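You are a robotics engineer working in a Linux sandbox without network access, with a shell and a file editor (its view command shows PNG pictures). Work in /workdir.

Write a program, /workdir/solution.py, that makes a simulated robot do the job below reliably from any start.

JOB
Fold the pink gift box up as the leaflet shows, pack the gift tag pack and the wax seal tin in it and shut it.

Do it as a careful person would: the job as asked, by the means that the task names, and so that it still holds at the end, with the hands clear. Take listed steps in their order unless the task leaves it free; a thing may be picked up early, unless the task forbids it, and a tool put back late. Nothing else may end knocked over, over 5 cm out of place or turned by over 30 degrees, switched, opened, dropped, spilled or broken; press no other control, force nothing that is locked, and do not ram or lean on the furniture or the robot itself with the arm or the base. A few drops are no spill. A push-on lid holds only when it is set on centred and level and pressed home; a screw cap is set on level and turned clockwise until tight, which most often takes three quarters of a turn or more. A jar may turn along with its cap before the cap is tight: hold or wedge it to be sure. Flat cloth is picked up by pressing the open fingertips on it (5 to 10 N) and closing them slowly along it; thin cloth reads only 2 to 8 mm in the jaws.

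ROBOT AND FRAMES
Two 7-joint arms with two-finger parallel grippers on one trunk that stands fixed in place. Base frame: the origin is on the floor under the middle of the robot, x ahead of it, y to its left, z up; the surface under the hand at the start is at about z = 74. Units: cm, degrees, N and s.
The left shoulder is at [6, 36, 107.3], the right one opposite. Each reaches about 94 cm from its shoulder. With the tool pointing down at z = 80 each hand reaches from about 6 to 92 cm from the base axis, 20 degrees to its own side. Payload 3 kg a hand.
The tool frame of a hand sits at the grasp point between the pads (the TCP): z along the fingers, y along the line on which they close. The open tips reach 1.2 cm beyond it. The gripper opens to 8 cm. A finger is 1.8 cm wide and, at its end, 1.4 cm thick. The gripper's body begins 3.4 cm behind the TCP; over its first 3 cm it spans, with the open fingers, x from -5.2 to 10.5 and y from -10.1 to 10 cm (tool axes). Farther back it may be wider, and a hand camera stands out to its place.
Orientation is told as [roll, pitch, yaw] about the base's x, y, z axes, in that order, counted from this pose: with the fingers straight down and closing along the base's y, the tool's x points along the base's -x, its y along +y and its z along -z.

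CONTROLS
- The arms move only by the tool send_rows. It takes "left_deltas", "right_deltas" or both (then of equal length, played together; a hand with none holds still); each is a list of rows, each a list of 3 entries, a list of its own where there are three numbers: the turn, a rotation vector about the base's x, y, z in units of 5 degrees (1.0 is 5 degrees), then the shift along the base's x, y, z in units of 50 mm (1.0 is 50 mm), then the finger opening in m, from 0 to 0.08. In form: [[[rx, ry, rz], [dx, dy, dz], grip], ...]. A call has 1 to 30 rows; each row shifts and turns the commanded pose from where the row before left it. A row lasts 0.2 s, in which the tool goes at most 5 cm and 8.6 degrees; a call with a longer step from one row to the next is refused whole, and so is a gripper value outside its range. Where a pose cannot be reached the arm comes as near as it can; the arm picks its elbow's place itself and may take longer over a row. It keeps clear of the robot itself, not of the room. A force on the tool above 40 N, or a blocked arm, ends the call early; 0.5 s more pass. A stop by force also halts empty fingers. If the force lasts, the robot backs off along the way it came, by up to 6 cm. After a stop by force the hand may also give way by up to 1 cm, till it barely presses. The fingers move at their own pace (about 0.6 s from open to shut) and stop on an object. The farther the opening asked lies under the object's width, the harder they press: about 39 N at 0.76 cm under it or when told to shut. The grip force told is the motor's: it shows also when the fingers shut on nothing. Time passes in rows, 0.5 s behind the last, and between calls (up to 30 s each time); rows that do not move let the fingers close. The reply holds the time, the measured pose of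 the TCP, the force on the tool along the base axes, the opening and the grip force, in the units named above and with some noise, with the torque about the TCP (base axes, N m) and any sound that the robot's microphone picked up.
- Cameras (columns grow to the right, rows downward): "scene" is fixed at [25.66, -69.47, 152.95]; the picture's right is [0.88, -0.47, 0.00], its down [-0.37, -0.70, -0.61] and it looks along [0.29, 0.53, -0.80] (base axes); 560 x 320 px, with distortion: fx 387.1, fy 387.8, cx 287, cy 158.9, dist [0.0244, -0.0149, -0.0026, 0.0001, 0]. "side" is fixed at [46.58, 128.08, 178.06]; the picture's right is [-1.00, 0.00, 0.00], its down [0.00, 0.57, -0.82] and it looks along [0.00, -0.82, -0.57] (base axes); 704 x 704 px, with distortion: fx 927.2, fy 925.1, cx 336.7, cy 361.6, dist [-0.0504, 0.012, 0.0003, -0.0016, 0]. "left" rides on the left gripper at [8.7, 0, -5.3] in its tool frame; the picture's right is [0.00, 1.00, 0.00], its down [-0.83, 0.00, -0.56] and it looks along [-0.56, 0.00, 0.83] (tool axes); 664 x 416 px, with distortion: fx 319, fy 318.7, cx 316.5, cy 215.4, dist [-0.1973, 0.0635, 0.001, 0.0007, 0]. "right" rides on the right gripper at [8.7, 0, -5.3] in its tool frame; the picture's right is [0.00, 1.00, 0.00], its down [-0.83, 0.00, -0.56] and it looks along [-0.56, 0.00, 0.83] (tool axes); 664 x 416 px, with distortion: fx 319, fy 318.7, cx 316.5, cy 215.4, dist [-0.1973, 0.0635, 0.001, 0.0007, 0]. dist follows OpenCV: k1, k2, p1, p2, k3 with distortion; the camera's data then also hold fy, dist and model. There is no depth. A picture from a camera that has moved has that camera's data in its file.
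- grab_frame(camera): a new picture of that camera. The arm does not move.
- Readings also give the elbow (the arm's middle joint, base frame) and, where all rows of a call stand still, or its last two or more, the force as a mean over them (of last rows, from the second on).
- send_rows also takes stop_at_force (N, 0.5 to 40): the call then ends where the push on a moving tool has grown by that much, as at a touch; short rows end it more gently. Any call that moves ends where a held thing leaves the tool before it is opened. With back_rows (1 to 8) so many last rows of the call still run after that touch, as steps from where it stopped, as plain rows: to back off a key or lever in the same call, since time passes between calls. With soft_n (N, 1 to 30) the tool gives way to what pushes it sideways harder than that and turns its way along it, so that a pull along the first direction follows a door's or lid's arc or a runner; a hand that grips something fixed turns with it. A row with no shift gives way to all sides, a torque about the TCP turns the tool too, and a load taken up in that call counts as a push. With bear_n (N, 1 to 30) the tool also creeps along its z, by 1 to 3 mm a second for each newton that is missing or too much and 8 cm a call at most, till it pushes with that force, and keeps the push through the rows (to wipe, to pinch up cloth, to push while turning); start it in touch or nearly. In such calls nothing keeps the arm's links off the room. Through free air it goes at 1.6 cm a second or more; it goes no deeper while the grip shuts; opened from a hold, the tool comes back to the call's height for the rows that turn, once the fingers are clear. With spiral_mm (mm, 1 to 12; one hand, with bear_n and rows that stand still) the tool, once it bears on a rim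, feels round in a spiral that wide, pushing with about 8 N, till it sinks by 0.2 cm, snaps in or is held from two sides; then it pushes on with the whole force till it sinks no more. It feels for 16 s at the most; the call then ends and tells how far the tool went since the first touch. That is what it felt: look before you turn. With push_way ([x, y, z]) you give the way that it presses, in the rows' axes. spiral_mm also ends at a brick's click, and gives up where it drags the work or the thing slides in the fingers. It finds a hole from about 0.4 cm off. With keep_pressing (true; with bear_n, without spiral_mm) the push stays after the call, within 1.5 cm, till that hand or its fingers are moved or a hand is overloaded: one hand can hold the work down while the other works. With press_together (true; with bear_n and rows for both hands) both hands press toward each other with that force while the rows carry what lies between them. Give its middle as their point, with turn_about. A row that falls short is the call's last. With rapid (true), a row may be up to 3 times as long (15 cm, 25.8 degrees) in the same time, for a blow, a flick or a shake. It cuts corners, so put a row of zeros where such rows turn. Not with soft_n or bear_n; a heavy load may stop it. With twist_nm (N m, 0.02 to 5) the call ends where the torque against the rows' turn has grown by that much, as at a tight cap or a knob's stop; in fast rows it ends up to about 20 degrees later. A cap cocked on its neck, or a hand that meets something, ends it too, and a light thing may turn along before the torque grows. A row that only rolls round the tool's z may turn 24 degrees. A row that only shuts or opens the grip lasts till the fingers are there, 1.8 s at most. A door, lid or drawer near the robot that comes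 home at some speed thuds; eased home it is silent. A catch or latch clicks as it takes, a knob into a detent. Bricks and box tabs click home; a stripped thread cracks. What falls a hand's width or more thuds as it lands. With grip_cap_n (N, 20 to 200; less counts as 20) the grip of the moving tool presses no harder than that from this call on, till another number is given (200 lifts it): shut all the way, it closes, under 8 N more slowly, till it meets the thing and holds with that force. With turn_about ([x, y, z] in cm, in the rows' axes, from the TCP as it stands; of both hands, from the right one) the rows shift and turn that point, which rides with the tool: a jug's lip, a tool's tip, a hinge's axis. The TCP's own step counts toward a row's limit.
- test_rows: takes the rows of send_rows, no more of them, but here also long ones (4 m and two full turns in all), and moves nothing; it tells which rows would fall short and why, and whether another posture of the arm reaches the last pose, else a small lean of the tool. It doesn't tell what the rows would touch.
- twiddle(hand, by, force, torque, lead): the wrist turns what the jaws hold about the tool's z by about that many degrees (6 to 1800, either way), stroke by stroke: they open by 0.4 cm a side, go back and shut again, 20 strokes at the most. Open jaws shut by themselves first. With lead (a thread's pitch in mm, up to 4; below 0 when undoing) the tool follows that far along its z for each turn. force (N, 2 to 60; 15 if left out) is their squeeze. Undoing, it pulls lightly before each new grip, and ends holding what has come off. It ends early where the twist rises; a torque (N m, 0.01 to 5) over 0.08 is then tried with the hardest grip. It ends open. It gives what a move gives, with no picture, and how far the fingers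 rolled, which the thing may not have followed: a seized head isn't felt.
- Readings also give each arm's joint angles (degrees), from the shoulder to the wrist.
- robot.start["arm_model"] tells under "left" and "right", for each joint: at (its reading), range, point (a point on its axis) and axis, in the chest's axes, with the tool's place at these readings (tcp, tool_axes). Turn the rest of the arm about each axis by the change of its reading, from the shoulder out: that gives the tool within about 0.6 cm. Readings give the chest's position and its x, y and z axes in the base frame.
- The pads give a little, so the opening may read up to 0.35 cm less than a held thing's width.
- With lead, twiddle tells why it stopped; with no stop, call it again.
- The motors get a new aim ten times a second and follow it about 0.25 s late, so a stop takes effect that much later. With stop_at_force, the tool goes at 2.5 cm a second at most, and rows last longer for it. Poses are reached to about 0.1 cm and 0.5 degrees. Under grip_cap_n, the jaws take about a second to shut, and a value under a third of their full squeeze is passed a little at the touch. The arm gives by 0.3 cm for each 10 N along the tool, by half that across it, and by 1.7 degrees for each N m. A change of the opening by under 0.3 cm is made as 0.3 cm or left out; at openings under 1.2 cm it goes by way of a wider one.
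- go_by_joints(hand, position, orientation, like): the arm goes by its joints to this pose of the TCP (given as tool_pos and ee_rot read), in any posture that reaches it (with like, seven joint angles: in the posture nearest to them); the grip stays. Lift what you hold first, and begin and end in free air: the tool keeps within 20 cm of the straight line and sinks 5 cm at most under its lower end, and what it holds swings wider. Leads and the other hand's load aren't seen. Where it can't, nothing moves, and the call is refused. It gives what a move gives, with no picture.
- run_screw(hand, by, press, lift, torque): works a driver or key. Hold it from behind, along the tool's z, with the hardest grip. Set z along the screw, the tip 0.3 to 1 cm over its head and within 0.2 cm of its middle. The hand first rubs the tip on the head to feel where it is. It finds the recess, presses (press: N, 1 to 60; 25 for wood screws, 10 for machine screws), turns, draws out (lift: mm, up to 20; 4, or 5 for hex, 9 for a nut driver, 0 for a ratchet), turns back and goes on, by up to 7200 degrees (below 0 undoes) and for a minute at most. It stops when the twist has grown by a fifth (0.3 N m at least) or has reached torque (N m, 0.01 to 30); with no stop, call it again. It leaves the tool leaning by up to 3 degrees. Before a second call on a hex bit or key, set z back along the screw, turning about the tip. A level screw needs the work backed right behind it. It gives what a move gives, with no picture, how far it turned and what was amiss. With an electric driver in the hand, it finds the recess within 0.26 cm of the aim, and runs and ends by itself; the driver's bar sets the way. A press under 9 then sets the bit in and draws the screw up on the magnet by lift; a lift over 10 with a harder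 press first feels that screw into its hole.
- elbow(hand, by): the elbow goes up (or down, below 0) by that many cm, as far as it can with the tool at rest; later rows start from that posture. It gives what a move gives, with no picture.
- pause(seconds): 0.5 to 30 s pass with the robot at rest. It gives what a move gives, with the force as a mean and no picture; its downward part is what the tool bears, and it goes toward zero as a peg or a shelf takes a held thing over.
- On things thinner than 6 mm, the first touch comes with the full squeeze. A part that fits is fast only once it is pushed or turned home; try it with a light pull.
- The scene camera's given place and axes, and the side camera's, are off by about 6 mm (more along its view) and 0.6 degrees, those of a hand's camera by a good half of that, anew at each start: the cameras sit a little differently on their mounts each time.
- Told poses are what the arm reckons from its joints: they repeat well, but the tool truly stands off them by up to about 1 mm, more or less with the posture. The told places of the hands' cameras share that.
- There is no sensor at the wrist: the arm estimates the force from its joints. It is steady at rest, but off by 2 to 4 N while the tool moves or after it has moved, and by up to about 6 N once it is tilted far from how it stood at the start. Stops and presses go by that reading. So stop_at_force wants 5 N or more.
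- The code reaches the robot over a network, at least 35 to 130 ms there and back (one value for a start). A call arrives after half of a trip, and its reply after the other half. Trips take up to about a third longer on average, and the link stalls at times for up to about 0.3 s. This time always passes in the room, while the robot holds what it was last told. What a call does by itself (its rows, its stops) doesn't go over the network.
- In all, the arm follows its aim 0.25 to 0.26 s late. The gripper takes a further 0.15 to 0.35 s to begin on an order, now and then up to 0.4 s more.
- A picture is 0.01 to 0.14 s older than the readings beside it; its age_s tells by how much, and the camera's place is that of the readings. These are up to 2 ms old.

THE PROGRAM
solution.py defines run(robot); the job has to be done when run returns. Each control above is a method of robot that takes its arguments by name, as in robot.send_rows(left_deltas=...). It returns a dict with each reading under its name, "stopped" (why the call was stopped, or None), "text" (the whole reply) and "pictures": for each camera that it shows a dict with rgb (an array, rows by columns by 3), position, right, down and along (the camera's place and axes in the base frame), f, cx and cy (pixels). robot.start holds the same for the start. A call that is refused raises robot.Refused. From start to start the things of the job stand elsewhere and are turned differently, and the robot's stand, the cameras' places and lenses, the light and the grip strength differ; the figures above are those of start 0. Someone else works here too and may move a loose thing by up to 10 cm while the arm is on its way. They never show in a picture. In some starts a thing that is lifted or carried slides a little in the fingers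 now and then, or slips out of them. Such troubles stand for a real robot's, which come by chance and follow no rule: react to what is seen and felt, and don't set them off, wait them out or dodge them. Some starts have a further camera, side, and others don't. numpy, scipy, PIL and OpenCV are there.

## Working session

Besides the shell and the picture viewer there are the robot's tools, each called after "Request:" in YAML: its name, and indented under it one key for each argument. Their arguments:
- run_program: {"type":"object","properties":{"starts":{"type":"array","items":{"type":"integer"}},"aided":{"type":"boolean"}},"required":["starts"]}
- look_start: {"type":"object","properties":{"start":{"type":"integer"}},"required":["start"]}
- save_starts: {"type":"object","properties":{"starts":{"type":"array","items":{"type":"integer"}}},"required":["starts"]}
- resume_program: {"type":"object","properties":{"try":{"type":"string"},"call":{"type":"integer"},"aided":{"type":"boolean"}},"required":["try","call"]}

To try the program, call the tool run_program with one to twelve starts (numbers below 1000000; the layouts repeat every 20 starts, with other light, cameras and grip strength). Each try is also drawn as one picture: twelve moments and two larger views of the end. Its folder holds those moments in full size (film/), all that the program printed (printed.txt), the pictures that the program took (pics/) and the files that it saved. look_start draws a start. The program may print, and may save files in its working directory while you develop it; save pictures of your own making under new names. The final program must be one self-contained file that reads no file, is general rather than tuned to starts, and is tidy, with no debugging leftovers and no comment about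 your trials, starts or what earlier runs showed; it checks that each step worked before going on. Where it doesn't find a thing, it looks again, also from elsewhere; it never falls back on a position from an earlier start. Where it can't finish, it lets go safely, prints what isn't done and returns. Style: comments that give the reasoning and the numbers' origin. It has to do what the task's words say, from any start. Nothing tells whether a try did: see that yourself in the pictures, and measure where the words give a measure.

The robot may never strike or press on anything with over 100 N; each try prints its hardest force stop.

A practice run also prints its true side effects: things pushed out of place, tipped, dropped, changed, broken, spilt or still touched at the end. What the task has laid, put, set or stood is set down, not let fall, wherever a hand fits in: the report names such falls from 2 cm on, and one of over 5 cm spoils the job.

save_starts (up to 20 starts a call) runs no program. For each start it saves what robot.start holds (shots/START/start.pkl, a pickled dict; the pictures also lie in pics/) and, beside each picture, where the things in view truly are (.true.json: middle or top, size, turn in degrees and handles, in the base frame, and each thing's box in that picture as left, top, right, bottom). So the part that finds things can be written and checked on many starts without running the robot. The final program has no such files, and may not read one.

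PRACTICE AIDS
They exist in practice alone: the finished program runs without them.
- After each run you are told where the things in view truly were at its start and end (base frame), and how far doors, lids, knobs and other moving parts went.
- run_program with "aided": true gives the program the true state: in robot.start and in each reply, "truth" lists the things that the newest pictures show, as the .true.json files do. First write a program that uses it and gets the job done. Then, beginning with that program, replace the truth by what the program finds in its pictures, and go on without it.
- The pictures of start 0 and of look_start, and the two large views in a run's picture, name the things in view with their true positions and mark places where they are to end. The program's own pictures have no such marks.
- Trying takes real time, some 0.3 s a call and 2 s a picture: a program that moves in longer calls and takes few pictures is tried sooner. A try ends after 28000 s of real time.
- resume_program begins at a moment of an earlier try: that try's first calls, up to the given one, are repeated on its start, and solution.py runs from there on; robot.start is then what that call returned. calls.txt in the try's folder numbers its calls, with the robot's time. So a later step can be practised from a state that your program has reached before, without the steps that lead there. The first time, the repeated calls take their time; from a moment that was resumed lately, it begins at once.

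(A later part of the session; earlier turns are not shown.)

```bash
cd /workdir && ls && wc -l src/*.py && cat mk.sh && cat src/a_rig.py
```

```text
e.py
fake.py
fk.sh
jl.py
kin.py
lib0.py
lib1.py
lib2.py
mk.sh
mont.py
old
pics
rs.py
rs.sh
runs
shots
solution.py
src
start0
tmp
vis.py
vt.py
  189 src/a_rig.py
   68 src/b_model.py
  246 src/c_vision.py
  316 src/d_fold.py
  409 src/f_main.py
   67 src/z_dbg.py
 1295 total
cat src/[a-f]_*.py kin.py src/z_dbg.py "$@" > solution.py
"""Folds the pink gift box from its flat blank, packs the tag pack and the wax seal tin, and shuts it.

Units are cm, degrees and N. The box's own frame has its origin under the middle of the box floor, u across the box,
v towards its front wall and h up from the table. The blank is brought to lie with its front towards the robot's
left, so the left hand works the front and the right hand the back. One hand always holds the card while the other
folds it. Card springs back by about two fifths of a bend, so each crease is bent well past its final angle.
After each step a hand camera looks at the box, and a jointed model is fitted to its outline. That gives both the
box's place for the next step and the angles that tell whether the last one worked.
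"""
import re
from collections import namedtuple
from contextlib import suppress

import cv2
import numpy as np
from scipy import ndimage, optimize
from scipy.spatial.transform import Rotation


def vec(*values):
    return np.array(values, float)


def sin(degrees):
    return np.sin(np.radians(degrees))


def cos(degrees):
    return np.cos(np.radians(degrees))


def turn(axis, degrees):
    return Rotation.from_euler(axis, degrees, degrees=True).as_matrix()


def spin(axis, degrees):
    return Rotation.from_rotvec(degrees * np.asarray(axis, float), degrees=True).as_matrix()


def wrap(degrees, period=360):
    return (degrees + period / 2) % period - period / 2


# ----------------------------------------------------------------------------------------------------- the robot

HANDS = FRONT, BACK = "left", "right"
TABLE = 74.0
UP = vec(0, 0, 1)
DOWN = np.diag([-1.0, 1.0, -1.0])    # tool axes with the fingers down, closing along y (or v)
TO_FRONT = turn("z", -90) @ DOWN     # closing along u, the hand's camera towards the box's front
TO_BACK = turn("z", 90) @ DOWN       # closing along u, the camera towards its back
TIP, FINGER, HALF_PAD = 1.25, 1.35, 0.9   # a fingertip's reach beyond the TCP, its thickness and half its width

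Pose = namedtuple("Pose", "pos rot grip", defaults=(None, None, None))   # None: as it is


class Hitch(Exception):
    """A move was stopped or did not feel right. The step is looked at and tried again."""


class GiveUp(Exception):
    """A step could not be done."""


class Rig:
    """Turns absolute poses into the robot's relative rows, and so keeps track of what each hand was last told."""

    def __init__(self, robot):
        self.robot, self.reply, self.clicks = robot, robot.start, 0
        self.told = {hand: self.measured(hand) for hand in HANDS}

    def measured(self, hand):
        rot = Rotation.from_euler("xyz", self.reply[hand + "_ee_rot"], degrees=True).as_matrix() @ DOWN
        return Pose(vec(*self.reply[hand + "_tool_pos"]), rot, np.clip(self.reply[hand + "_opening"], 0, 8))

    def force(self, hand):
        return vec(*self.reply[hand + "_contact_force"])

    def resync(self, hand):
        self.told[hand] = self.measured(hand)._replace(grip=self.told[hand].grip)

    def play(self, paths, step=4.8, carrying=False, **options):
        """Runs each hand through its poses, the hands in step. Returns False if a touch ended it, as was asked."""
        rows, poses = {hand: [] for hand in paths}, {hand: [] for hand in paths}
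        for k in range(max(map(len, paths.values()))):
            legs = {}
            for hand, path in paths.items():
                old = self.told[hand]
                new = Pose(*(o if n is None else n for o, n in zip(old, path[min(k, len(path) - 1)])))
                legs[hand] = old, Rotation.from_matrix(new.rot @ old.rot.T).as_rotvec(degrees=True), new.pos - old.pos
                self.told[hand] = new
            # A row may turn 8.6 degrees and shift 5 cm; its units are 5 degrees, 5 cm and metres.
            n = int(np.ceil(max(max(np.linalg.norm(r) / 8.4, np.linalg.norm(d) / step, 1) for _, r, d in legs.values())))
            for hand, (old, r, d) in legs.items():
                grip = float(self.told[hand].grip)
                rows[hand] += [[(r / n / 5).tolist(), (d / n / 5).tolist(), grip / 100]] * n
                poses[hand] += [Pose(old.pos + d * i / n, spin(r, i / n) @ old.rot, grip) for i in range(1, n + 1)]
        for first in range(0, max(map(len, rows.values())), 30):
            self.reply = self.robot.send_rows(**{h + "_deltas": r[first:first + 30] for h, r in rows.items()}, **options)
            self.clicks += self.reply["text"].count("click")
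            why = self.reply["stopped"]
            if not why:
                continue
            for hand in paths:
                self.resync(hand)
            if "left the tool" in why and not carrying:
                # The jaws' hold on springy card comes and goes, which the robot takes for a lost thing.
                row = re.search(r"row (\d+)", why)
                rest = first + (int(row.group(1)) - 1 if row else 0)
                return self.play({hand: poses[hand][rest:] for hand in paths}, **options)
            if "stop_at_force" in options and "limit" not in why:
                return False
            raise Hitch(why.split(";")[0])
        return True

    def move(self, hand, *path, **options):
        return self.play({hand: path}, **options)

    def shift(self, hand, by, **options):
        return self.move(hand, Pose(self.told[hand].pos + by), **options)

    def grip(self, hand, opening, **options):
        self.move(hand, Pose(grip=opening), **options)

    def travel(self, paths, within=0.2):
        """A move that ends in free air. Pressing leaves the robot's own aim about 1 cm under the hand, and a stop
        leaves it unknown; in free air the hand is at its aim, so here the difference shows and is taken out."""
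        self.play(paths)
        aims = {hand: [self.told[hand]] for hand in paths
                if np.linalg.norm(self.measured(hand).pos - self.told[hand].pos) > within}
        for hand in aims:
            self.resync(hand)
        if aims:
            self.play(aims)

    def leave(self, paths):
        """A move away from the card. The force limit can trip as a press ends, and the move then starts anew."""
        for _ in range(2):
            with suppress(Hitch):
                return self.travel(paths)
        self.travel(paths)

    def rise(self, heights):
        """Takes hands straight up until the fingertips are at least so high over the table."""
        self.leave({hand: [Pose(np.maximum(self.told[hand].pos, (-np.inf, -np.inf, TABLE + TIP + height)))]
                    for hand, height in heights.items()})

    def elbows_out(self, hands, like):
        """The arms choose their elbows' places and over time draw them in, where the forearms are in each other's
        way. An elbow that is swung out shows in the second joint; `like` is such a posture for the pose at hand."""
        for hand in hands:
            if self.reply[hand + "_joint angles"][1] < like[1] - 12:
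                pose = self.told[hand]
                angles = Rotation.from_matrix(pose.rot @ DOWN).as_euler("xyz", degrees=True)
                try:
                    self.reply = self.robot.go_by_joints(hand=hand, position=pose.pos.tolist(),
                                                         orientation=angles.tolist(), like=like)
                except self.robot.Refused:
                    continue
                self.resync(hand)

    def wait(self, seconds):
        self.reply = self.robot.pause(seconds=seconds)
        self.clicks += self.reply["text"].count("click")

    def picture(self, camera):
        return self.robot.grab_frame(camera=camera)["pictures"][camera]


class Frame:
    """A frame on the table. A mirrored one has v reversed, for the same work with the hands' parts swapped."""

    def __init__(self, x=0.0, y=0.0, yaw=0.0, mirrored=False):
        self.x, self.y, self.yaw, self.origin = x, y, yaw, vec(x, y, TABLE)
        self.flip = np.diag([1.0, -1.0 if mirrored else 1.0, 1.0])
        self.axes = turn("z", yaw) @ self.flip
        self.front, self.back = (BACK, FRONT) if mirrored else (FRONT, BACK)

    def world(self, point):
        return self.origin + np.asarray(point, float) @ self.axes.T

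    def local(self, point):
        return (point - self.origin) @ self.axes

    def pose(self, point, rot, grip=None, at=(0, 0, TIP)):
        """The pose that puts the tool's point `at` (between the fingertips if not given) on a point of this frame."""
        return Pose(self.world(vec(*point) - rot @ at), self.axes @ rot @ self.flip, grip)
```

```bash
cd /workdir && cat src/b_model.py
```

```text
# ----------------------------------------------------------------------------------------------------- the blank

# Measured on the flat blank. Creases are taken as hinges in the middle of the card.
CARD = 0.3
HALF_U, HALF_V, EAR_V = 8.15, 7.65, 7.33       # the creases round the floor, and those of the ears
WALL, WALL_TOP, BACK_WALL, LID = 4.35, 0.6, 4.3, 14.3
WING_U, WING, FLAP_V, FLAP = 7.75, 3.55, -26.25, 3.6
RIM = 4.62                                     # the finished front wall's height
FLAP_REST = 69                                 # where the flap stays after a bend of 125 degrees

Panel = namedtuple("Panel", "parent hinge out outline")


def across(u0, v0, u1, v1):
    return [(-u0, v0), (u0, v0), (u1, v1), (-u1, v1)]


def blank_panels():
    """Each panel with its parent, a point of its crease, the way it points while flat and its (convex) outline."""
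    panels = {
        "floor": Panel(None, (0, 0), (0, 1), across(HALF_U, -HALF_V, HALF_U, HALF_V)),
        "front wall": Panel("floor", (0, HALF_V), (0, 1), across(8.35, HALF_V, 8.35, 12.0)),
        "wall top": Panel("front wall", (0, 12.0), (0, 1), across(7.95, 12.0, 7.95, 12.6)),
        "inner wall": Panel("wall top", (0, 12.6), (0, 1), across(7.95, 12.6, 7.65, 16.7)),
        "back wall": Panel("floor", (0, -HALF_V), (0, -1), across(8.3, -HALF_V, 8.3, -11.95)),
        "lid": Panel("back wall", (0, -11.95), (0, -1), across(WING_U, -11.95, WING_U, FLAP_V)),
        "flap": Panel("lid", (0, FLAP_V), (0, -1), across(7.25, FLAP_V, 6.1, FLAP_V - FLAP)),
    }
    for s in (1, -1):
        for name, parent, hinge, out, outline in (
                ("side", "floor", (HALF_U, 0), (1, 0), [(HALF_U, -EAR_V), (12.5, -EAR_V), (12.5, EAR_V), (HALF_U, EAR_V)]),
                ("front ear", ("side", s), (0, EAR_V), (0, 1),
                 [(8.5, EAR_V), (12.35, EAR_V), (12.35, 10.8), (11.4, 12.8), (8.5, 12.8)]),
                ("back ear", ("side", s), (0, -EAR_V), (0, -1),
                 [(8.5, -EAR_V), (12.35, -EAR_V), (12.35, -10.4), (11.4, -12.45), (8.5, -12.45)]),
                ("tab", "inner wall", (0, 16.7), (0, 1), [(2.65, 16.7), (6.35, 16.7), (6.2, 17.05), (2.8, 17.05)]),
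                ("wing", "lid", (WING_U, 0), (1, 0),
                 [(WING_U, -12.7), (8.8, -13.1), (10.0, -14.4), (11.3, -16.6), (11.3, -24.4), (WING_U, -25.7)])):
            panels[name, s] = Panel(parent, vec(*hinge) * (s, 1), vec(*out) * (s, 1), np.multiply(outline, (s, 1)))
    return panels


PANELS = blank_panels()


def slabs(angles):
    """The panels' corners in the box's frame, each as [underside, top side], with the creases at these angles."""
    placed, corners = {None: (np.eye(3), np.zeros(3))}, []
    for name, panel in PANELS.items():
        rot, shift = placed[panel.parent]
        if angles[name]:
            hinge, own = vec(*panel.hinge, CARD / 2), spin((panel.out[1], -panel.out[0], 0), angles[name])
            rot, shift = rot @ own, shift + rot @ (hinge - own @ hinge)
        placed[name] = rot, shift
        corners.append(np.array([[(u, v, h) for u, v in panel.outline] for h in (0, CARD)]) @ rot.T + shift)
    return corners


# Points along each panel's edges, 4 mm apart, as weights of its corners.
EDGE_WEIGHTS = [np.vstack([np.linspace(np.eye(len(outline))[k - 1], np.eye(len(outline))[k], endpoint=False,
                                       num=int(np.linalg.norm(vec(*outline[k]) - outline[k - 1]) / 0.4) + 1)
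                           for k in range(len(outline))]) for *_, outline in PANELS.values()]


def edge_points(corners, faces):
    return np.vstack([weights @ slab[face] for weights, slab, face in zip(EDGE_WEIGHTS, corners, faces)])
```

```bash
cd /workdir && cat src/c_vision.py
```

```text
# -------------------------------------------------------------------------------------------------------- seeing

# A finger of the open gripper as two blocks, pad and shank (tool frame, with 3 mm to spare).
FINGER_BLOCKS = [np.array([(x, side * y, z) for z, half, ys in levels for x in (-half, half) for y in ys])
                 for side in (1, -1) for levels in (((1.6, 1.2, (3.6, 5.8)), (-1.2, 1.4, (3.6, 6.6))),
                                                    ((-1.2, 1.4, (3.9, 6.8)), (-3.6, 2.0, (5.0, 10.0))))]
# The part of the table that the arms work on, as the cells of a map.
CELL = 0.15
GRID = np.stack(np.meshgrid(np.arange(20, 72, CELL), np.arange(-62, 54, CELL), indexing="ij"), axis=-1)

Fit = namedtuple("Fit", "box angles agreement")    # agreement: the share of the model's outline that lies on the card's


class View:
    """A hand camera's picture, freed of the lens's distortion and sorted by colour.

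    Red and blue are taken as logarithms of their ratios to green, less those of the table's wood. That makes them
    independent of the light and of the camera's cast: the card then reads about (0.15, 0.32), white (-0.2, 0.25)
    and the pack's teal (-0.7, 0.25). The card's cut edges are grey, so only its faces count as pink.
    """
    BORDER = vec(70, 45)    # straightening widens the picture by so many pixels a side

    def __init__(self, picture, tool, mount):
        self.place, self.mount = vec(*picture["position"]), mount
        self.axes = np.array([picture[way] for way in ("right", "down", "along")])
        self.focus, centre = vec(picture["f"], picture.get("fy", picture["f"])), vec(picture["cx"], picture["cy"])
        self.centre = centre + self.BORDER
        lens, straight = (np.vstack([np.c_[np.diag(self.focus), c], (0, 0, 1)]) for c in (centre, self.centre))
        size = tuple(int(n) for n in picture["rgb"].shape[1::-1] + 2 * self.BORDER)
        maps = cv2.initUndistortRectifyMap(lens, vec(*picture.get("dist", [0] * 5)), None, straight, size, cv2.CV_32FC1)
        # The blur and the offset keep the grain of dark parts from reading as colour.
        rgb = cv2.remap(cv2.GaussianBlur(picture["rgb"].astype(np.float32), (0, 0), 0.7), *maps, cv2.INTER_LINEAR) + 4
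        self.seen = cv2.remap(np.ones(picture["rgb"].shape[:2], np.uint8), *maps, cv2.INTER_NEAREST) > 0
        self.seen &= ~self.cover([tool.pos + block @ tool.rot.T for block in FINGER_BLOCKS])
        self.seen = ndimage.binary_erosion(self.seen, iterations=2)

        red, blue = np.log(rgb[..., 0] / rgb[..., 1]), np.log(rgb[..., 2] / rgb[..., 1])
        wood = self.seen & (blue < np.percentile(blue[self.seen], 30))    # nothing large is yellower
        red, blue = red - np.median(red[wood]), blue - np.median(blue[wood])
        light = rgb[..., 1] / np.median(rgb[..., 1][wood])
        self.pink = self.seen & (red + blue > 0.25) & (red > -0.04) & (light > 0.12)
        self.teal = self.seen & (red < -0.42) & (light > 0.35)
        # A sheen takes the wood half way to white.
        self.white = np.clip((blue - 0.08) / 0.1, 0, 1) * (self.seen & (light > 0.65) & ~self.pink & ~self.teal)
        self.not_wood = self.seen & (np.hypot(red, blue) > 0.2)
        self.card = closed(self.pink, 5)    # with its slits and the cut edges within its outline
        self.votes = np.where(self.card, 1, -1) * self.seen
        self.outside = cv2.GaussianBlur(distance_from(self.card), (0, 0), 1)

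    def pixels(self, points):
        """`mount` is how far the camera truly sits off its told place: a shift (cm) and a small turn (radians)."""
        p = (points - self.place) @ self.axes.T - self.mount[:3]
        p = p + np.cross(self.mount[3:], p)
        return p[..., :2] / np.maximum(p[..., 2:], 1) * self.focus + self.centre

    def at(self, picture, points):
        return ndimage.map_coordinates(picture, np.moveaxis(self.pixels(points)[..., ::-1], -1, 0), float, order=1)

    def laid_flat(self, mask, height=0.0):
        """A mask as it lies on the table's map, for things whose top is at this height."""
        return self.at(mask, np.dstack([GRID, np.full(GRID.shape[:2], TABLE + height)]))

    def cover(self, shapes):
        """The pixels that these convex shapes cover."""
        mask = np.zeros(self.seen.shape, np.uint8)
        pixels = np.int32(16 * self.pixels(np.vstack(shapes)))
        for shape in np.split(pixels, np.cumsum([len(shape) for shape in shapes])[:-1]):
            cv2.fillConvexPoly(mask, cv2.convexHull(shape), 1, cv2.LINE_8, 4)
        return mask > 0

    def faces(self, corners):
        """For each slab 0 if the camera sees its underside, else 1."""
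        return [int((self.place - slab[0, 0]) @ (slab[1, 0] - slab[0, 0]) > CARD ** 2 / 2) for slab in corners]

    def box_cover(self, corners):
        return self.cover([slab[face] for slab, face in zip(corners, self.faces(corners))])


def closed(mask, radius):
    disc = cv2.getStructuringElement(cv2.MORPH_ELLIPSE, (2 * radius + 1,) * 2)
    return cv2.morphologyEx(mask.astype(np.uint8), cv2.MORPH_CLOSE, disc) > 0


def distance_from(mask):
    """In pixels from the mask's edge; below zero inside it."""
    return np.where(mask, 0.5 - ndimage.distance_transform_edt(mask), ndimage.distance_transform_edt(~mask) - 0.5)


def overlap(views, box, corners):
    """The pink pixels that the model covers, less the others."""
    corners = [box.world(slab) for slab in corners]
    return sum(view.votes[view.box_cover(corners)].sum() for view in views)


def slide_to_fit(views, box, angles, reach):
    """Moves the model, by first steps of `reach` cm, to where it overlaps the pink best."""
    corners, start = slabs(angles), vec(box.x, box.y, box.yaw)
    steps = dict(initial_simplex=[start, *(start + reach * np.diag((1, 1, 3)))], xatol=0.2, fatol=np.inf)
    best = optimize.minimize(lambda pose: -overlap(views, Frame(*pose), corners), start, method="Nelder-Mead", options=steps)
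    return Frame(*best.x[:2], wrap(best.x[2]))


def rough_fit(views, box, angles, loose):
    """The best overlap near this state, with the `loose` creases tried at all angles. Where the outline cannot
    tell, as for an ear that no longer sticks out, a toll of a pixel a degree leaves the angle as it is."""
    box, given = slide_to_fit(views, box, angles, 3), angles
    for name in [*loose] * min(len(loose), 2):
        angles = max(({**angles, name: angle} for angle in (given[name], *range(-25, 106, 5))),
                     key=lambda bent: overlap(views, box, slabs(bent)) - abs(bent[name] - given[name]))
    return slide_to_fit(views, box, angles, 0.7), angles


def fine_fit(views, box, angles, loose=(), mounts=()):
    """Lays the model's outline on the card's to within a pixel, and fits these cameras' mounts along with it."""
    names = list(PANELS)[1:]
    start = np.r_[box.x, box.y, box.yaw, [angles[name] for name in names], np.zeros(6 * len(mounts))]
    # How far each may plausibly be off. A panel that lies flat stays flat; the mounts' figures are the robot's own.
    spread = np.r_[3, 3, 10, [10 if name in loose else 2.5 if angles[name] > 12 else 0.1 for name in names],
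                   np.tile([0.4] * 3 + [0.005] * 3, len(mounts))]

    def model(change):
        values = start + spread * change
        for mount, fitted in zip(mounts, values[3 + len(names):].reshape(-1, 6)):
            mount[:] = fitted
        box, bent = Frame(*values[:2], wrap(values[2])), {**angles, **dict(zip(names, values[3:]))}
        return box, bent, [box.world(slab) for slab in slabs(bent)]

    def outline(view, corners):
        faces, inner = view.faces(corners), ndimage.binary_erosion(closed(view.box_cover(corners), 7), iterations=2)
        return view, faces, view.at(ndimage.binary_erosion(view.seen, iterations=4) & ~inner, edge_points(corners, faces)) > 0.5

    def gaps(change, outlines):
        corners = model(change)[2]
        return np.concatenate([view.at(view.outside, edge_points(corners, faces)[used]) for view, faces, used in outlines])

    def misfit(change, outlines, stray):
        """Neighbouring points share their errors, so each counts for a third; gaps over `stray` pixels count less."""
        gap = gaps(change, outlines)
        return np.r_[np.sign(gap) * stray * np.sqrt(np.log1p((gap / stray) ** 2)) / 3, change]

    change = np.zeros(len(start))
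    for stray in (8, 3, 1.2):
        outlines = [outline(view, model(change)[2]) for view in views]
        change = optimize.least_squares(misfit, change, args=(outlines, stray), xtol=1e-3, ftol=1e-3, max_nfev=25).x
    agrees = np.abs(gaps(change, outlines)) < 2.5
    return Fit(*model(change)[:2], agrees.sum() / max(len(agrees), 60))


def fit_box(views, box, angles, expected):
    """Fits the model after a step that should have left some creases at the `expected` angles. It may have done
    so fully, by half or not at all; the fit starts from each, and a later one has to agree clearly better."""
    best = None
    for share in (1, 0.5, 0) if expected else (1,):
        bent = {**angles, **{name: angles[name] + share * (angle - angles[name]) for name, angle in expected.items()}}
        fit = fine_fit(views, *rough_fit(views, box, bent, expected), expected)
        if best is None or fit.agreement > best.agreement + 0.02:
            best = fit
    return best


def seek_box(views, angles):
    """Seeks the box in every direction about each view's largest pink patch. None if there is no such patch."""
    tries = []
    for view in views:
        patches = ndimage.label(view.laid_flat(view.card) > 0.5)[0]
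        sizes = np.bincount(patches.ravel(), minlength=2)[1:] * CELL ** 2
        if sizes.max() > 80:
            middle = GRID[patches == 1 + sizes.argmax()].mean(axis=0)
            tries += [slide_to_fit(views, Frame(*middle, yaw), angles, 5) for yaw in range(0, 360, 45)]
    return max(tries, key=lambda box: overlap(views, box, slabs(angles)), default=None)


def top_pattern(item, yaw):
    """Weights for the colours on and round an item's top; a perfect match sums to 1. The tin has a white label in
    a red rim, which reads as pink. The pack is white with a teal band 2.8 cm wide across its middle."""
    def share(zone):
        return zone / zone.sum()

    x, y = np.meshgrid(*[np.arange(-40, 41) * CELL] * 2, indexing="ij")
    if item.length == item.width:
        inside = item.width / 2 - np.hypot(x, y)
        return {"white": 0.7 * (share(inside > 0.5) - share(abs(inside + 0.2) < 0.3)), "pink": 0.3 * share(abs(inside - 0.2) < 0.15)}
    along, across = abs(x * cos(yaw) + y * sin(yaw)), abs(y * cos(yaw) - x * sin(yaw))
    inside = np.minimum(item.length / 2 - along, item.width / 2 - across)
    return {"white": 0.5 * (share((inside > 0) & (along > 1.4)) - share(abs(inside + 0.4) < 0.3)),
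            "teal": 0.5 * share((inside > 0) & (along < 1.4))}


def find_item(item, views):
    """Matches an item's top against the pictures. None if it is not seen."""
    best, found = 0.55, None
    for view in views:
        maps = {colour: np.float32(view.laid_flat(getattr(view, colour), ITEM_HEIGHT + CARD / 2)) for colour in top_pattern(item, 0)}
        for yaw in range(0, 180, 4) if item.length > item.width else [0]:
            score = sum(cv2.filter2D(maps[colour], -1, weights) for colour, weights in top_pattern(item, yaw).items())
            if score.max() > best:
                best, found = score.max(), Frame(*GRID.reshape(-1, 2)[score.argmax()], yaw)
    find_item.score = best
    return found


class Room:
    """The free part of the table: whatever is neither wood nor the box is in the way."""
    EDGE = 34     # nearer than this lies the table's own edge, which the card may overhang ...
    PLINTH = 17   # ... up to the robot's plinth

    def __init__(self, views, box, angles):
        corners = [box.world(slab) for slab in slabs(angles)]
        others = [view.not_wood & ~ndimage.binary_dilation(view.box_cover(corners), iterations=7) for view in views]
        taken = np.any([view.laid_flat(mask, 1) > 0.5 for view, mask in zip(views, others)], axis=0)
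        self.taken = ndimage.binary_opening(taken, iterations=3) & (GRID[..., 0] > self.EDGE)
        self.clear = distance_from(self.taken) * CELL

    def clearance(self, points):
        cells = np.moveaxis((points - GRID[0, 0]) / CELL, -1, 0)
        return np.minimum(ndimage.map_coordinates(self.clear, cells, order=0, mode="nearest"), points[..., 0] - self.PLINTH)

    def free_spot(self, near, radius):
        free = GRID[(self.clear > radius) & (GRID[..., 0] > self.EDGE + 4)]
        return min(free[::7], key=lambda spot: np.linalg.norm(spot - near), default=near)

    def slide(self, box, angles, goal):
        """Frames along which the box gets to the goal: the cheapest way over a lattice of places and turns, with a
        toll for coming within 2.5 cm of anything. The blank is 47 cm long, and may have to swing round between things."""
        yaws, xs, ys = goal.yaw + np.arange(-270, 271, 5), goal.x + np.arange(-6, 19, 1.5), goal.y + np.arange(-42, 10, 1.5)
        lattice = np.stack(np.meshgrid(xs, ys, yaws, indexing="ij"), axis=-1)
        rim = edge_points(slabs(angles), [1] * len(PANELS))[::3]
        room = np.stack([self.clearance(lattice[:, :, 0, None, :2] + (rim @ turn("z", yaw).T)[:, :2]).min(axis=-1)
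                         for yaw in yaws], axis=-1)
        toll, steps = 3 * np.clip(2.5 - room, 0, None) ** 2, np.indices((3, 3, 3)) - 1
        cost = np.where(np.abs(lattice - (goal.x, goal.y, goal.yaw)).max(axis=-1) < 0.1, 0, 1e9)
        while True:
            cheaper = np.minimum(cost, toll + ndimage.grey_erosion(cost, structure=-np.linalg.norm(steps, axis=0), mode="nearest"))
            if np.array_equal(cheaper, cost):
                break
            cost = cheaper
        # The box's turn can be undone either way round.
        starts = [(np.abs(xs - box.x).argmin(), np.abs(ys - box.y).argmin(), k)
                  for k in np.flatnonzero(np.abs(wrap(yaws - box.yaw)) <= 2.5)]
        way_there = [min(starts, key=cost.__getitem__)]
        while cost[way_there[-1]] > 0:
            around = np.clip(steps.reshape(3, -1).T + way_there[-1], 0, np.subtract(cost.shape, 1))
            way_there.append(min(map(tuple, around), key=cost.__getitem__))
        return [Frame(*lattice[node]) for node in way_there[1:-1]] + [goal]
```

```bash
cd /workdir && cat src/d_fold.py
```

```text
# ------------------------------------------------------------------------------------------------------- folding

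def lean(degrees, rot=DOWN):
    """Leans a hand's wrist towards the box's back (or, below zero, towards its front)."""
    return turn("x", degrees) @ rot


def way(angle):
    """The direction from the box's back over its top to its front, in which the back wall and the lid swing."""
    return vec(0, -cos(angle), sin(angle))


def press(rig, box, hand, point, rot, opening, force, at=(0, 0, TIP)):
    """Presses fingertips on a point of the card and keeps the push while the other hand works. A hard touch can
    trip the force limit, so the last millimetres are slow, and a trip only starts the press anew."""
    for last in (False, False, True):
        try:
            rig.move(hand, *[box.pose(vec(*point) + over * UP, rot, opening, at) for over in (1.8, 0.9, 0.45, 0.2, 0.05, -0.1)])
            rig.move(hand, *[Pose()] * 5, bear_n=force, keep_pressing=True, push_way=[0, 0, -1])
            break
        except Hitch:
            if last:
                raise
    rig.resync(hand)
    tip = box.local(rig.told[hand].pos + rig.told[hand].rot @ at)
    if abs(tip[2] - point[2]) > 0.6:
        raise Hitch("the holding hand did not meet the card where it should be")


def hold_flat(rig, box, hand, u, v, opening):
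    """Pins a flat panel. 27 N gives about 13 N of friction; the lean keeps the two wrists apart."""
    rot = lean(-7, TO_FRONT) if hand == box.front else lean(7, TO_BACK)
    rig.travel({hand: [box.pose((u, v, 6.5), rot, opening)]})
    press(rig, box, hand, (u, v, CARD), rot, opening, 27)


class Flap:
    """A flap that lies flat, and the poses of the shut fingers that fold it. They work with the outer face of a
    fingertip, the only flat side it has; places are given for the lower edge of that face."""

    def __init__(self, box, hinge, out, length, rot):
        self.box, self.hinge, self.out, self.length, self.rot = box, vec(*hinge, 0), vec(*out, 0), length, rot
        self.corner = vec(0, 0, TIP) - FINGER * np.round(self.out @ rot)

    def at(self, out, height, tilt=0):
        rot = spin(np.cross(UP, self.out), tilt) @ self.rot
        return self.box.pose(self.hinge + out * self.out + height * UP, rot, 0, self.corner)

    def edge(self, angle, push, below=0.0, tilt=0):
        """Against the free edge of the flap at this angle, pushed in by `push`."""
        return self.at(self.length * cos(angle) + CARD / 2 * sin(angle) - push,
                       max(0, self.length * sin(angle) - below), tilt)

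    def face(self, angle, radius, tilt=0):
        """Against the underside of the flap at this angle."""
        return self.at(radius * cos(angle) + CARD / 2 * sin(angle),
                       radius * sin(angle) + CARD / 2 * (1 - cos(angle)), tilt)


def feel_edge(rig, hand, flap):
    """Finds the flap's edge by touch and moves `flap` there. False if the finger went under it instead."""
    on, beyond = flap.length - 1.8, flap.length + 0.7
    # The card's top gives the height: the fingertip has to pass the table by a hair to meet a 3 mm edge.
    # The pad gives by 0.04 mm a newton.
    rig.move(hand, *[flap.at(on, height) for height in (2, 1, 0.6, 0.4, 0.25, 0.1, -0.05)])
    low = rig.measured(hand).pos[2] + 0.004 * rig.force(hand)[2] - TABLE - TIP - 0.195
    start = flap.at(beyond, low)
    rig.move(hand, flap.at(on, 1.2), flap.at(beyond + 0.3, 1.2), flap.at(beyond + 0.3, low + 0.3),
             flap.at(beyond, low + 0.15), start)
    miss = start.pos[2] - rig.measured(hand).pos[2]
    if abs(miss) > 0.04:
        rig.shift(hand, miss * UP)
    out = flap.box.axes @ flap.out
    # The force estimate jumps as the arm starts, so only a stop that a second try cannot pass is the edge.
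    for attempt in range(5):
        gone = (start.pos - rig.measured(hand).pos) @ out
        if rig.shift(hand, (gone - 1.7) * out, stop_at_force=7, step=0.1):
            return False
        if attempt and (start.pos - rig.measured(hand).pos) @ out - gone < 0.15:
            break
    off = (rig.told[hand].pos - flap.edge(0, 0).pos) @ out + 0.08    # the stop comes 0.8 mm after the touch
    flap.hinge = flap.hinge + off * flap.out + low * UP
    return True


def raise_edge(rig, hand, flap, last):
    """No finger fits under flat card, so its edge is lifted by friction: pushed towards the crease, then along its
    arc. It then rests high enough for a fingertip. The arms give about 1 cm for 22 N, so the push is 13 N."""
    push = 0.6
    if feel_edge(rig, hand, flap):
        rig.move(hand, *[flap.edge(0, share * push) for share in (0.6, 0.9, 0.9)],
                 *[flap.edge(a, push) for a in (1, 3, 6, *range(10, last + 1, 5))])


def fold_over(rig, hand, flap, angle, last, tilt=0):
    """Bends a flap that stands at `angle` over to `last`, lets the crease set and backs off along the same arc."""
    length = flap.length
    rig.travel({hand: [flap.at(length - 1.8 if angle < 10 else length + 0.85, 6.5)]})
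    if angle < 10:
        raise_edge(rig, hand, flap, 35)

    def tilted(a):
        return tilt * np.clip((a - 35) / 55, 0, 1)

    rig.move(hand, *[flap.at(length + 0.85, height) for height in (2.5, 1, 0.4)],
             *[flap.edge(a, 0.15, 0.75, tilted(a)) for a in range(13, 91, 11)],
             *[flap.face(a, length - 1.1, tilted(a)) for a in (*range(100, last - 3, 12), last)])
    rig.wait(3)
    rig.move(hand, *[flap.face(a, length - 0.95, tilted(a)) for a in (145, 120, 90) if a < last],
             flap.at(2.3, length - 1), flap.at(2.3, 6.5))


def fold_side(rig, box, s, angle):
    """Bent to 164 degrees a side wall comes to rest about upright."""
    rig.travel({box.front: [box.pose((-2.2 * s, 4, 8), lean(-7, TO_FRONT), 7)],
                box.back: [box.pose((12 * s, -8, 8), TO_BACK, 0)]})
    hold_flat(rig, box, box.front, -2.2 * s, 4, 7)
    fold_over(rig, box.back, Flap(box, (HALF_U * s, -6.2), (s, 0), WALL, TO_BACK), angle, 164)


def pinch_side(rig, box, hand, s, v, rot, outwards=0):
    """Takes a standing side wall between the fingers. Returns the pose on it, as a function of the box's frame."""
    rot = turn("y", s * outwards) @ rot

    def on_wall(frame, height=2.2, grip=None):
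        return frame.pose((s * (HALF_U + height * sin(outwards)), v, height), rot, grip)

    rig.travel({hand: [on_wall(box, 6.5, 3.5)]})
    rig.move(hand, on_wall(box), step=1.5)
    rig.grip(hand, 0, grip_cap_n=60)
    return on_wall


def release(rig, hand):
    rig.grip(hand, 3.5)
    rig.rise({hand: 6.5})


def fold_ear(rig, box, hand, s, end):
    """Swings the ear at the front (end 1) or back (end -1) of side s round until it almost lies on that side. The
    outer finger pushes it; then the jaws close on ear and side together, so the side takes no load."""
    rot = TO_FRONT if end > 0 else TO_BACK
    side_u, opening, radius, low = HALF_U + 0.1, 4.5, 3.6, 1.5

    def at(angle, height=low, gap=0.0):
        stand_off = CARD / 2 + gap + FINGER / 2 * abs(cos(angle)) + HALF_PAD * abs(sin(angle))
        u = side_u - radius * sin(angle) + stand_off * cos(angle) + FINGER / 2 + opening / 2
        v = EAR_V + radius * cos(angle) + stand_off * sin(angle)
        return box.pose((s * u, end * v, height), rot, opening)

    rig.travel({hand: [at(-35, 6.5, 1.0)]})
    rig.move(hand, at(-35, low, 1.0), *[at(a) for a in range(-30, 151, 15)],
             box.pose((s * (side_u - 0.65), end * 5.0, low), rot))
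    rig.grip(hand, 1.8)
    rig.wait(2)
    rig.grip(hand, opening)
    rig.move(hand, at(150), at(120), at(90), at(75), at(75, 6.5))


def leading(box, v, height, opening, tilt):
    """The front hand, placed by the outer edge of the fingertip that is nearer to the box's back."""
    return box.pose((1.2, v, height), lean(-tilt), opening, (0, -opening / 2 - FINGER, TIP))


def trailing(box, v, height, opening, tilt):
    """The front hand, placed by the inner edge of its other fingertip."""
    return box.pose((1.2, v, height), lean(-tilt), opening, (0, opening / 2, TIP))


def lift_front(rig, box, raised):
    """Swings the front wall, with wall top and inner wall as one strip, upright. It comes to rest half way."""
    rig.travel({FRONT: [box.pose((1.2, 19, 9), DOWN, 0)], BACK: [box.pose((0, -6, 8), lean(7, TO_BACK), 7)]})
    hold_flat(rig, box, BACK, 0, -4.7, 7)
    flap = Flap(box, (1.2, HALF_V), (0, 1), 9.05, DOWN)
    if not raised:
        rig.move(FRONT, flap.at(flap.length - 1.8, 6))
        raise_edge(rig, FRONT, flap, 40)

    def polar(a, radius, tilt):
        """The fingertip reaches 1 cm under the strip's end."""
        return leading(box, flap.hinge[1] + radius * cos(a) - sin(tilt), radius * sin(a) - cos(tilt), 0, tilt)

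    rig.move(FRONT, leading(box, 17.5, 4, 0, 0), leading(box, 17.5, 1, 0, 0), leading(box, 17.3, 0.25, 0, 0),
             polar(8, 8.85, 0), polar(13, 8.75, 3), *[polar(a, 8.75, min(22, a / 2.5)) for a in range(20, 101, 10)])
    rig.wait(1)
    rig.move(FRONT, polar(75, 9.5, 12), polar(55, 11, 20))


def crease_inner_wall(rig, box, angles):
    """Holds the inner wall and bends it by 100 degrees while the front wall goes down again. Unbent, the strip
    would fold at whichever of its three creases gave first."""
    def held(wall, top, inner, grip=None, radius=2.1):
        tip = (vec(0, HALF_V, CARD / 2) + WALL * way(180 - wall) + WALL_TOP * way(180 - wall - top)
               + radius * way(180 - wall - top - inner))
        return box.pose(tip, lean(wall + top + inner - 90), grip)

    start, end = vec(*angles) + (3, 2, 3), vec(3, 14, 103)
    rig.travel({FRONT: [box.pose((0, 17, 13), DOWN, 4), held(*start, 4, 6.5)]})
    rig.move(FRONT, held(*start, 4, 4.5), held(*start))
    rig.grip(FRONT, 0, grip_cap_n=200)
    rig.move(FRONT, *[held(*between) for between in np.linspace(start, end, 13)[1:]])
    rig.wait(2.5)
    rig.move(FRONT, held(20, 8, 65))
    rig.grip(FRONT, 4.2)
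    rig.move(FRONT, held(20, 8, 65, radius=7))


def roll_front(rig, box, sprung):
    """Pushes the front wall up, rolls the inner wall over the ears and presses its tabs into the floor's slots."""
    rig.travel({FRONT: [leading(box, 17, 9, 4.2, 0)], BACK: [box.pose((-3.6, -6, 8), lean(7, TO_BACK), 3.6)]})
    hold_flat(rig, box, BACK, -3.6, -4.9, 3.6)
    if sprung:
        # After a roll that did not lock, the inner wall is bent far enough to pass under the leading finger.
        rig.move(FRONT, trailing(box, 12, 7, 6.5, 25), trailing(box, 12, 2.2, 6.5, 25))
        rig.move(FRONT, *[trailing(box, *p) for p in ((10, 2.6, 6.5, 25), (7.9, 3.5, 6.5, 25), (8, 3.5, 4.2, 22))], step=1.2)
    else:
        over = (13, 4), (11.5, 4.7), (10, 5.5), (8.2, 6.1), (6.4, 6.2), (4.8, 5.8), (3.7, 5.1)
        rig.move(FRONT, leading(box, 16, 4, 4.2, 0), *[leading(box, *p, 4.2, 12) for p in over], step=1.2)
    # One finger has led the inner wall over the top. The other now backs the front wall while the jaws close.
    for p in (8.6, 3.4, 3.9, 12), (8.4, 2.7, 3.7, 12), (8.1, 2.0, 3.1, 10), (7.9, 1.7, 2.1, 8), (7.9, 1.8, 1.5, 6):
        rig.move(FRONT, trailing(box, *p), trailing(box, *p))
    seat_tabs(rig, box)
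    rig.grip(FRONT, 3)


def seat_tabs(rig, box):
    """Presses on the wall top with the palm, while the jaws keep the tabs over their slots. That takes an opening
    within 0.7 mm of the three layers' thickness: any wider and the tabs land on the floor, any narrower and the
    pads stick on the front wall. Tilted by 17 degrees, the palm arrives before the fingertips meet the floor."""
    def at(v, height):
        return box.pose((0.2, v, height), turn("y", 17) @ DOWN)

    rig.travel({FRONT: [at(EAR_V, 1.2)]})
    opening, rig.clicks = 0.95, 0
    for _ in range(6):
        # A firm pinch draws the hand onto the wall's true middle; a little beyond it, the inner pad does the work.
        rig.grip(FRONT, 0.5)
        rig.wait(0.5)
        middle = box.local(rig.measured(FRONT).pos)[1] + 0.12
        rig.grip(FRONT, 1.6)
        rig.travel({FRONT: [at(middle, 1.2)]}, within=0.03)
        rig.grip(FRONT, opening)
        rig.wait(0.5)
        if rig.reply[FRONT + "_grasp_force"] > 8:
            opening += 0.05
            continue
        rig.travel({FRONT: [at(middle, 1.2)]}, within=0.03)
        # The two tabs click home at 25 to 30 N, most of which goes into bending the wall top.
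        with suppress(Hitch):
            for height in 0.5, *np.arange(0.15, -1, -0.12):
                if rig.clicks < 2 and rig.force(FRONT)[2] < 32:
                    rig.move(FRONT, at(middle, height))
        rig.wait(1)
        if rig.clicks > 1:
            return
        rig.travel({FRONT: [at(middle, 1.2)]})
        opening -= 0.03


def on_lid(wall, lid, radius, behind=0.0):
    """A point of the lid, `radius` from its crease, with the back wall and the lid at these angles."""
    return (vec(0, -HALF_V, CARD / 2) + BACK_WALL * way(wall) + radius * way(wall + lid)
            + behind * way(wall + lid - 90))


def hold_rim(rig, box):
    """Pins the box by the top of its front wall, leaning well out of the way of the lid's flap."""
    rot, at = lean(-40, TO_FRONT), (0.3, 0, TIP)
    rig.travel({FRONT: [box.pose((0, 7.8, 8), rot, 0, at)]})
    press(rig, box, FRONT, (0, 7.8, RIM), rot, 0, 18, at)


def raise_back(rig, box):
    """Lifts the lid by its flap until the back wall stands. Both come to rest leaning back, clear of the opening."""
    def held(wall, lid, bend, grip=None, radius=1.7):
        return box.pose(on_lid(wall, lid, LID) + radius * way(wall + lid + bend), lean(90 - wall - lid - bend), grip)

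    down, up, rest = vec(0, 0, FLAP_REST), vec(78, 22, 42), vec(42, 12, FLAP_REST)
    rig.travel({BACK: [box.pose((0, -30, 9), DOWN, 3.5), held(*down, 3.5, 6)]})
    hold_rim(rig, box)
    rig.move(BACK, held(*down))
    rig.grip(BACK, 0, grip_cap_n=200)
    rig.move(BACK, *[held(*between) for between in np.linspace(down, up, 13)[1:]])
    rig.wait(2.5)
    rig.move(BACK, *[held(*between) for between in np.linspace(up, rest, 6)[1:]])
    rig.grip(BACK, 4)
    rig.move(BACK, held(*rest, radius=5.5), box.pose((0, -30, 20), DOWN))


def shut_lid(rig, box):
    """The back hand pushes the lid up and over from behind; the front hand tucks the flap in behind the front wall."""
    def pusher(wall, lid, radius, back=38):
        return box.pose(on_lid(wall, lid, radius, CARD / 2), lean(back, TO_BACK), 0, (-HALF_PAD, 0, TIP))

    def tucker(v, height, tilt=20):
        return box.pose((0, v, height), lean(-tilt, TO_FRONT), 0, (-HALF_PAD, 0, TIP))

    rig.travel({BACK: [box.pose((0, -31, 16), lean(20, TO_BACK), 0), box.pose((0, -27, 7), lean(38, TO_BACK))]})
    hold_rim(rig, box)
    # The fingertip slides outwards on the lid as it goes: its drag brings the back wall up before the lid bends.
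    arc = ((15, 2, 9.3), (28, 4, 9.3), (40, 6, 9.3), (50, 8, 9.4), (60, 10, 9.5), (70, 12, 9.6), (80, 15, 9.8),
           (90, 20, 10), (90, 30, 10.2), (90, 40, 10.4), (90, 50, 10.5), (90, 58, 10.6), (90, 64, 10.7))
    try:
        rig.move(BACK, *[pusher(*p) for p in arc], step=1.2)
        rig.leave({FRONT: [box.pose((0, 8.8, 5.6), lean(-40, TO_FRONT)), tucker(10, 5.8, 30)]})
        rig.move(BACK, pusher(90, 69, 10.7, 35))
        rig.move(FRONT, tucker(8.6, 5.6), tucker(7.5, 5.4), tucker(6.2, 5.3), step=0.5)
        # At 78 degrees the flap's end is 0.7 cm under the rim, and the front hand can leave.
        rig.move(BACK, pusher(90, 78, 10.7, 32), step=0.5)
        if rig.force(BACK)[2] > 14:
            raise Hitch("the lid is caught on the rim")
    finally:
        # Straight up, the front hand would catch the flap and bend it back.
        rig.leave({FRONT: [tucker(9, 5.6), tucker(13, 6), tucker(16, 10)]})
    rig.move(BACK, pusher(90, 82, 10.7, 10), pusher(90, 86, 10.7, 10), pusher(90, 89, 10.7, 10), step=0.5)
    rig.wait(3)
```

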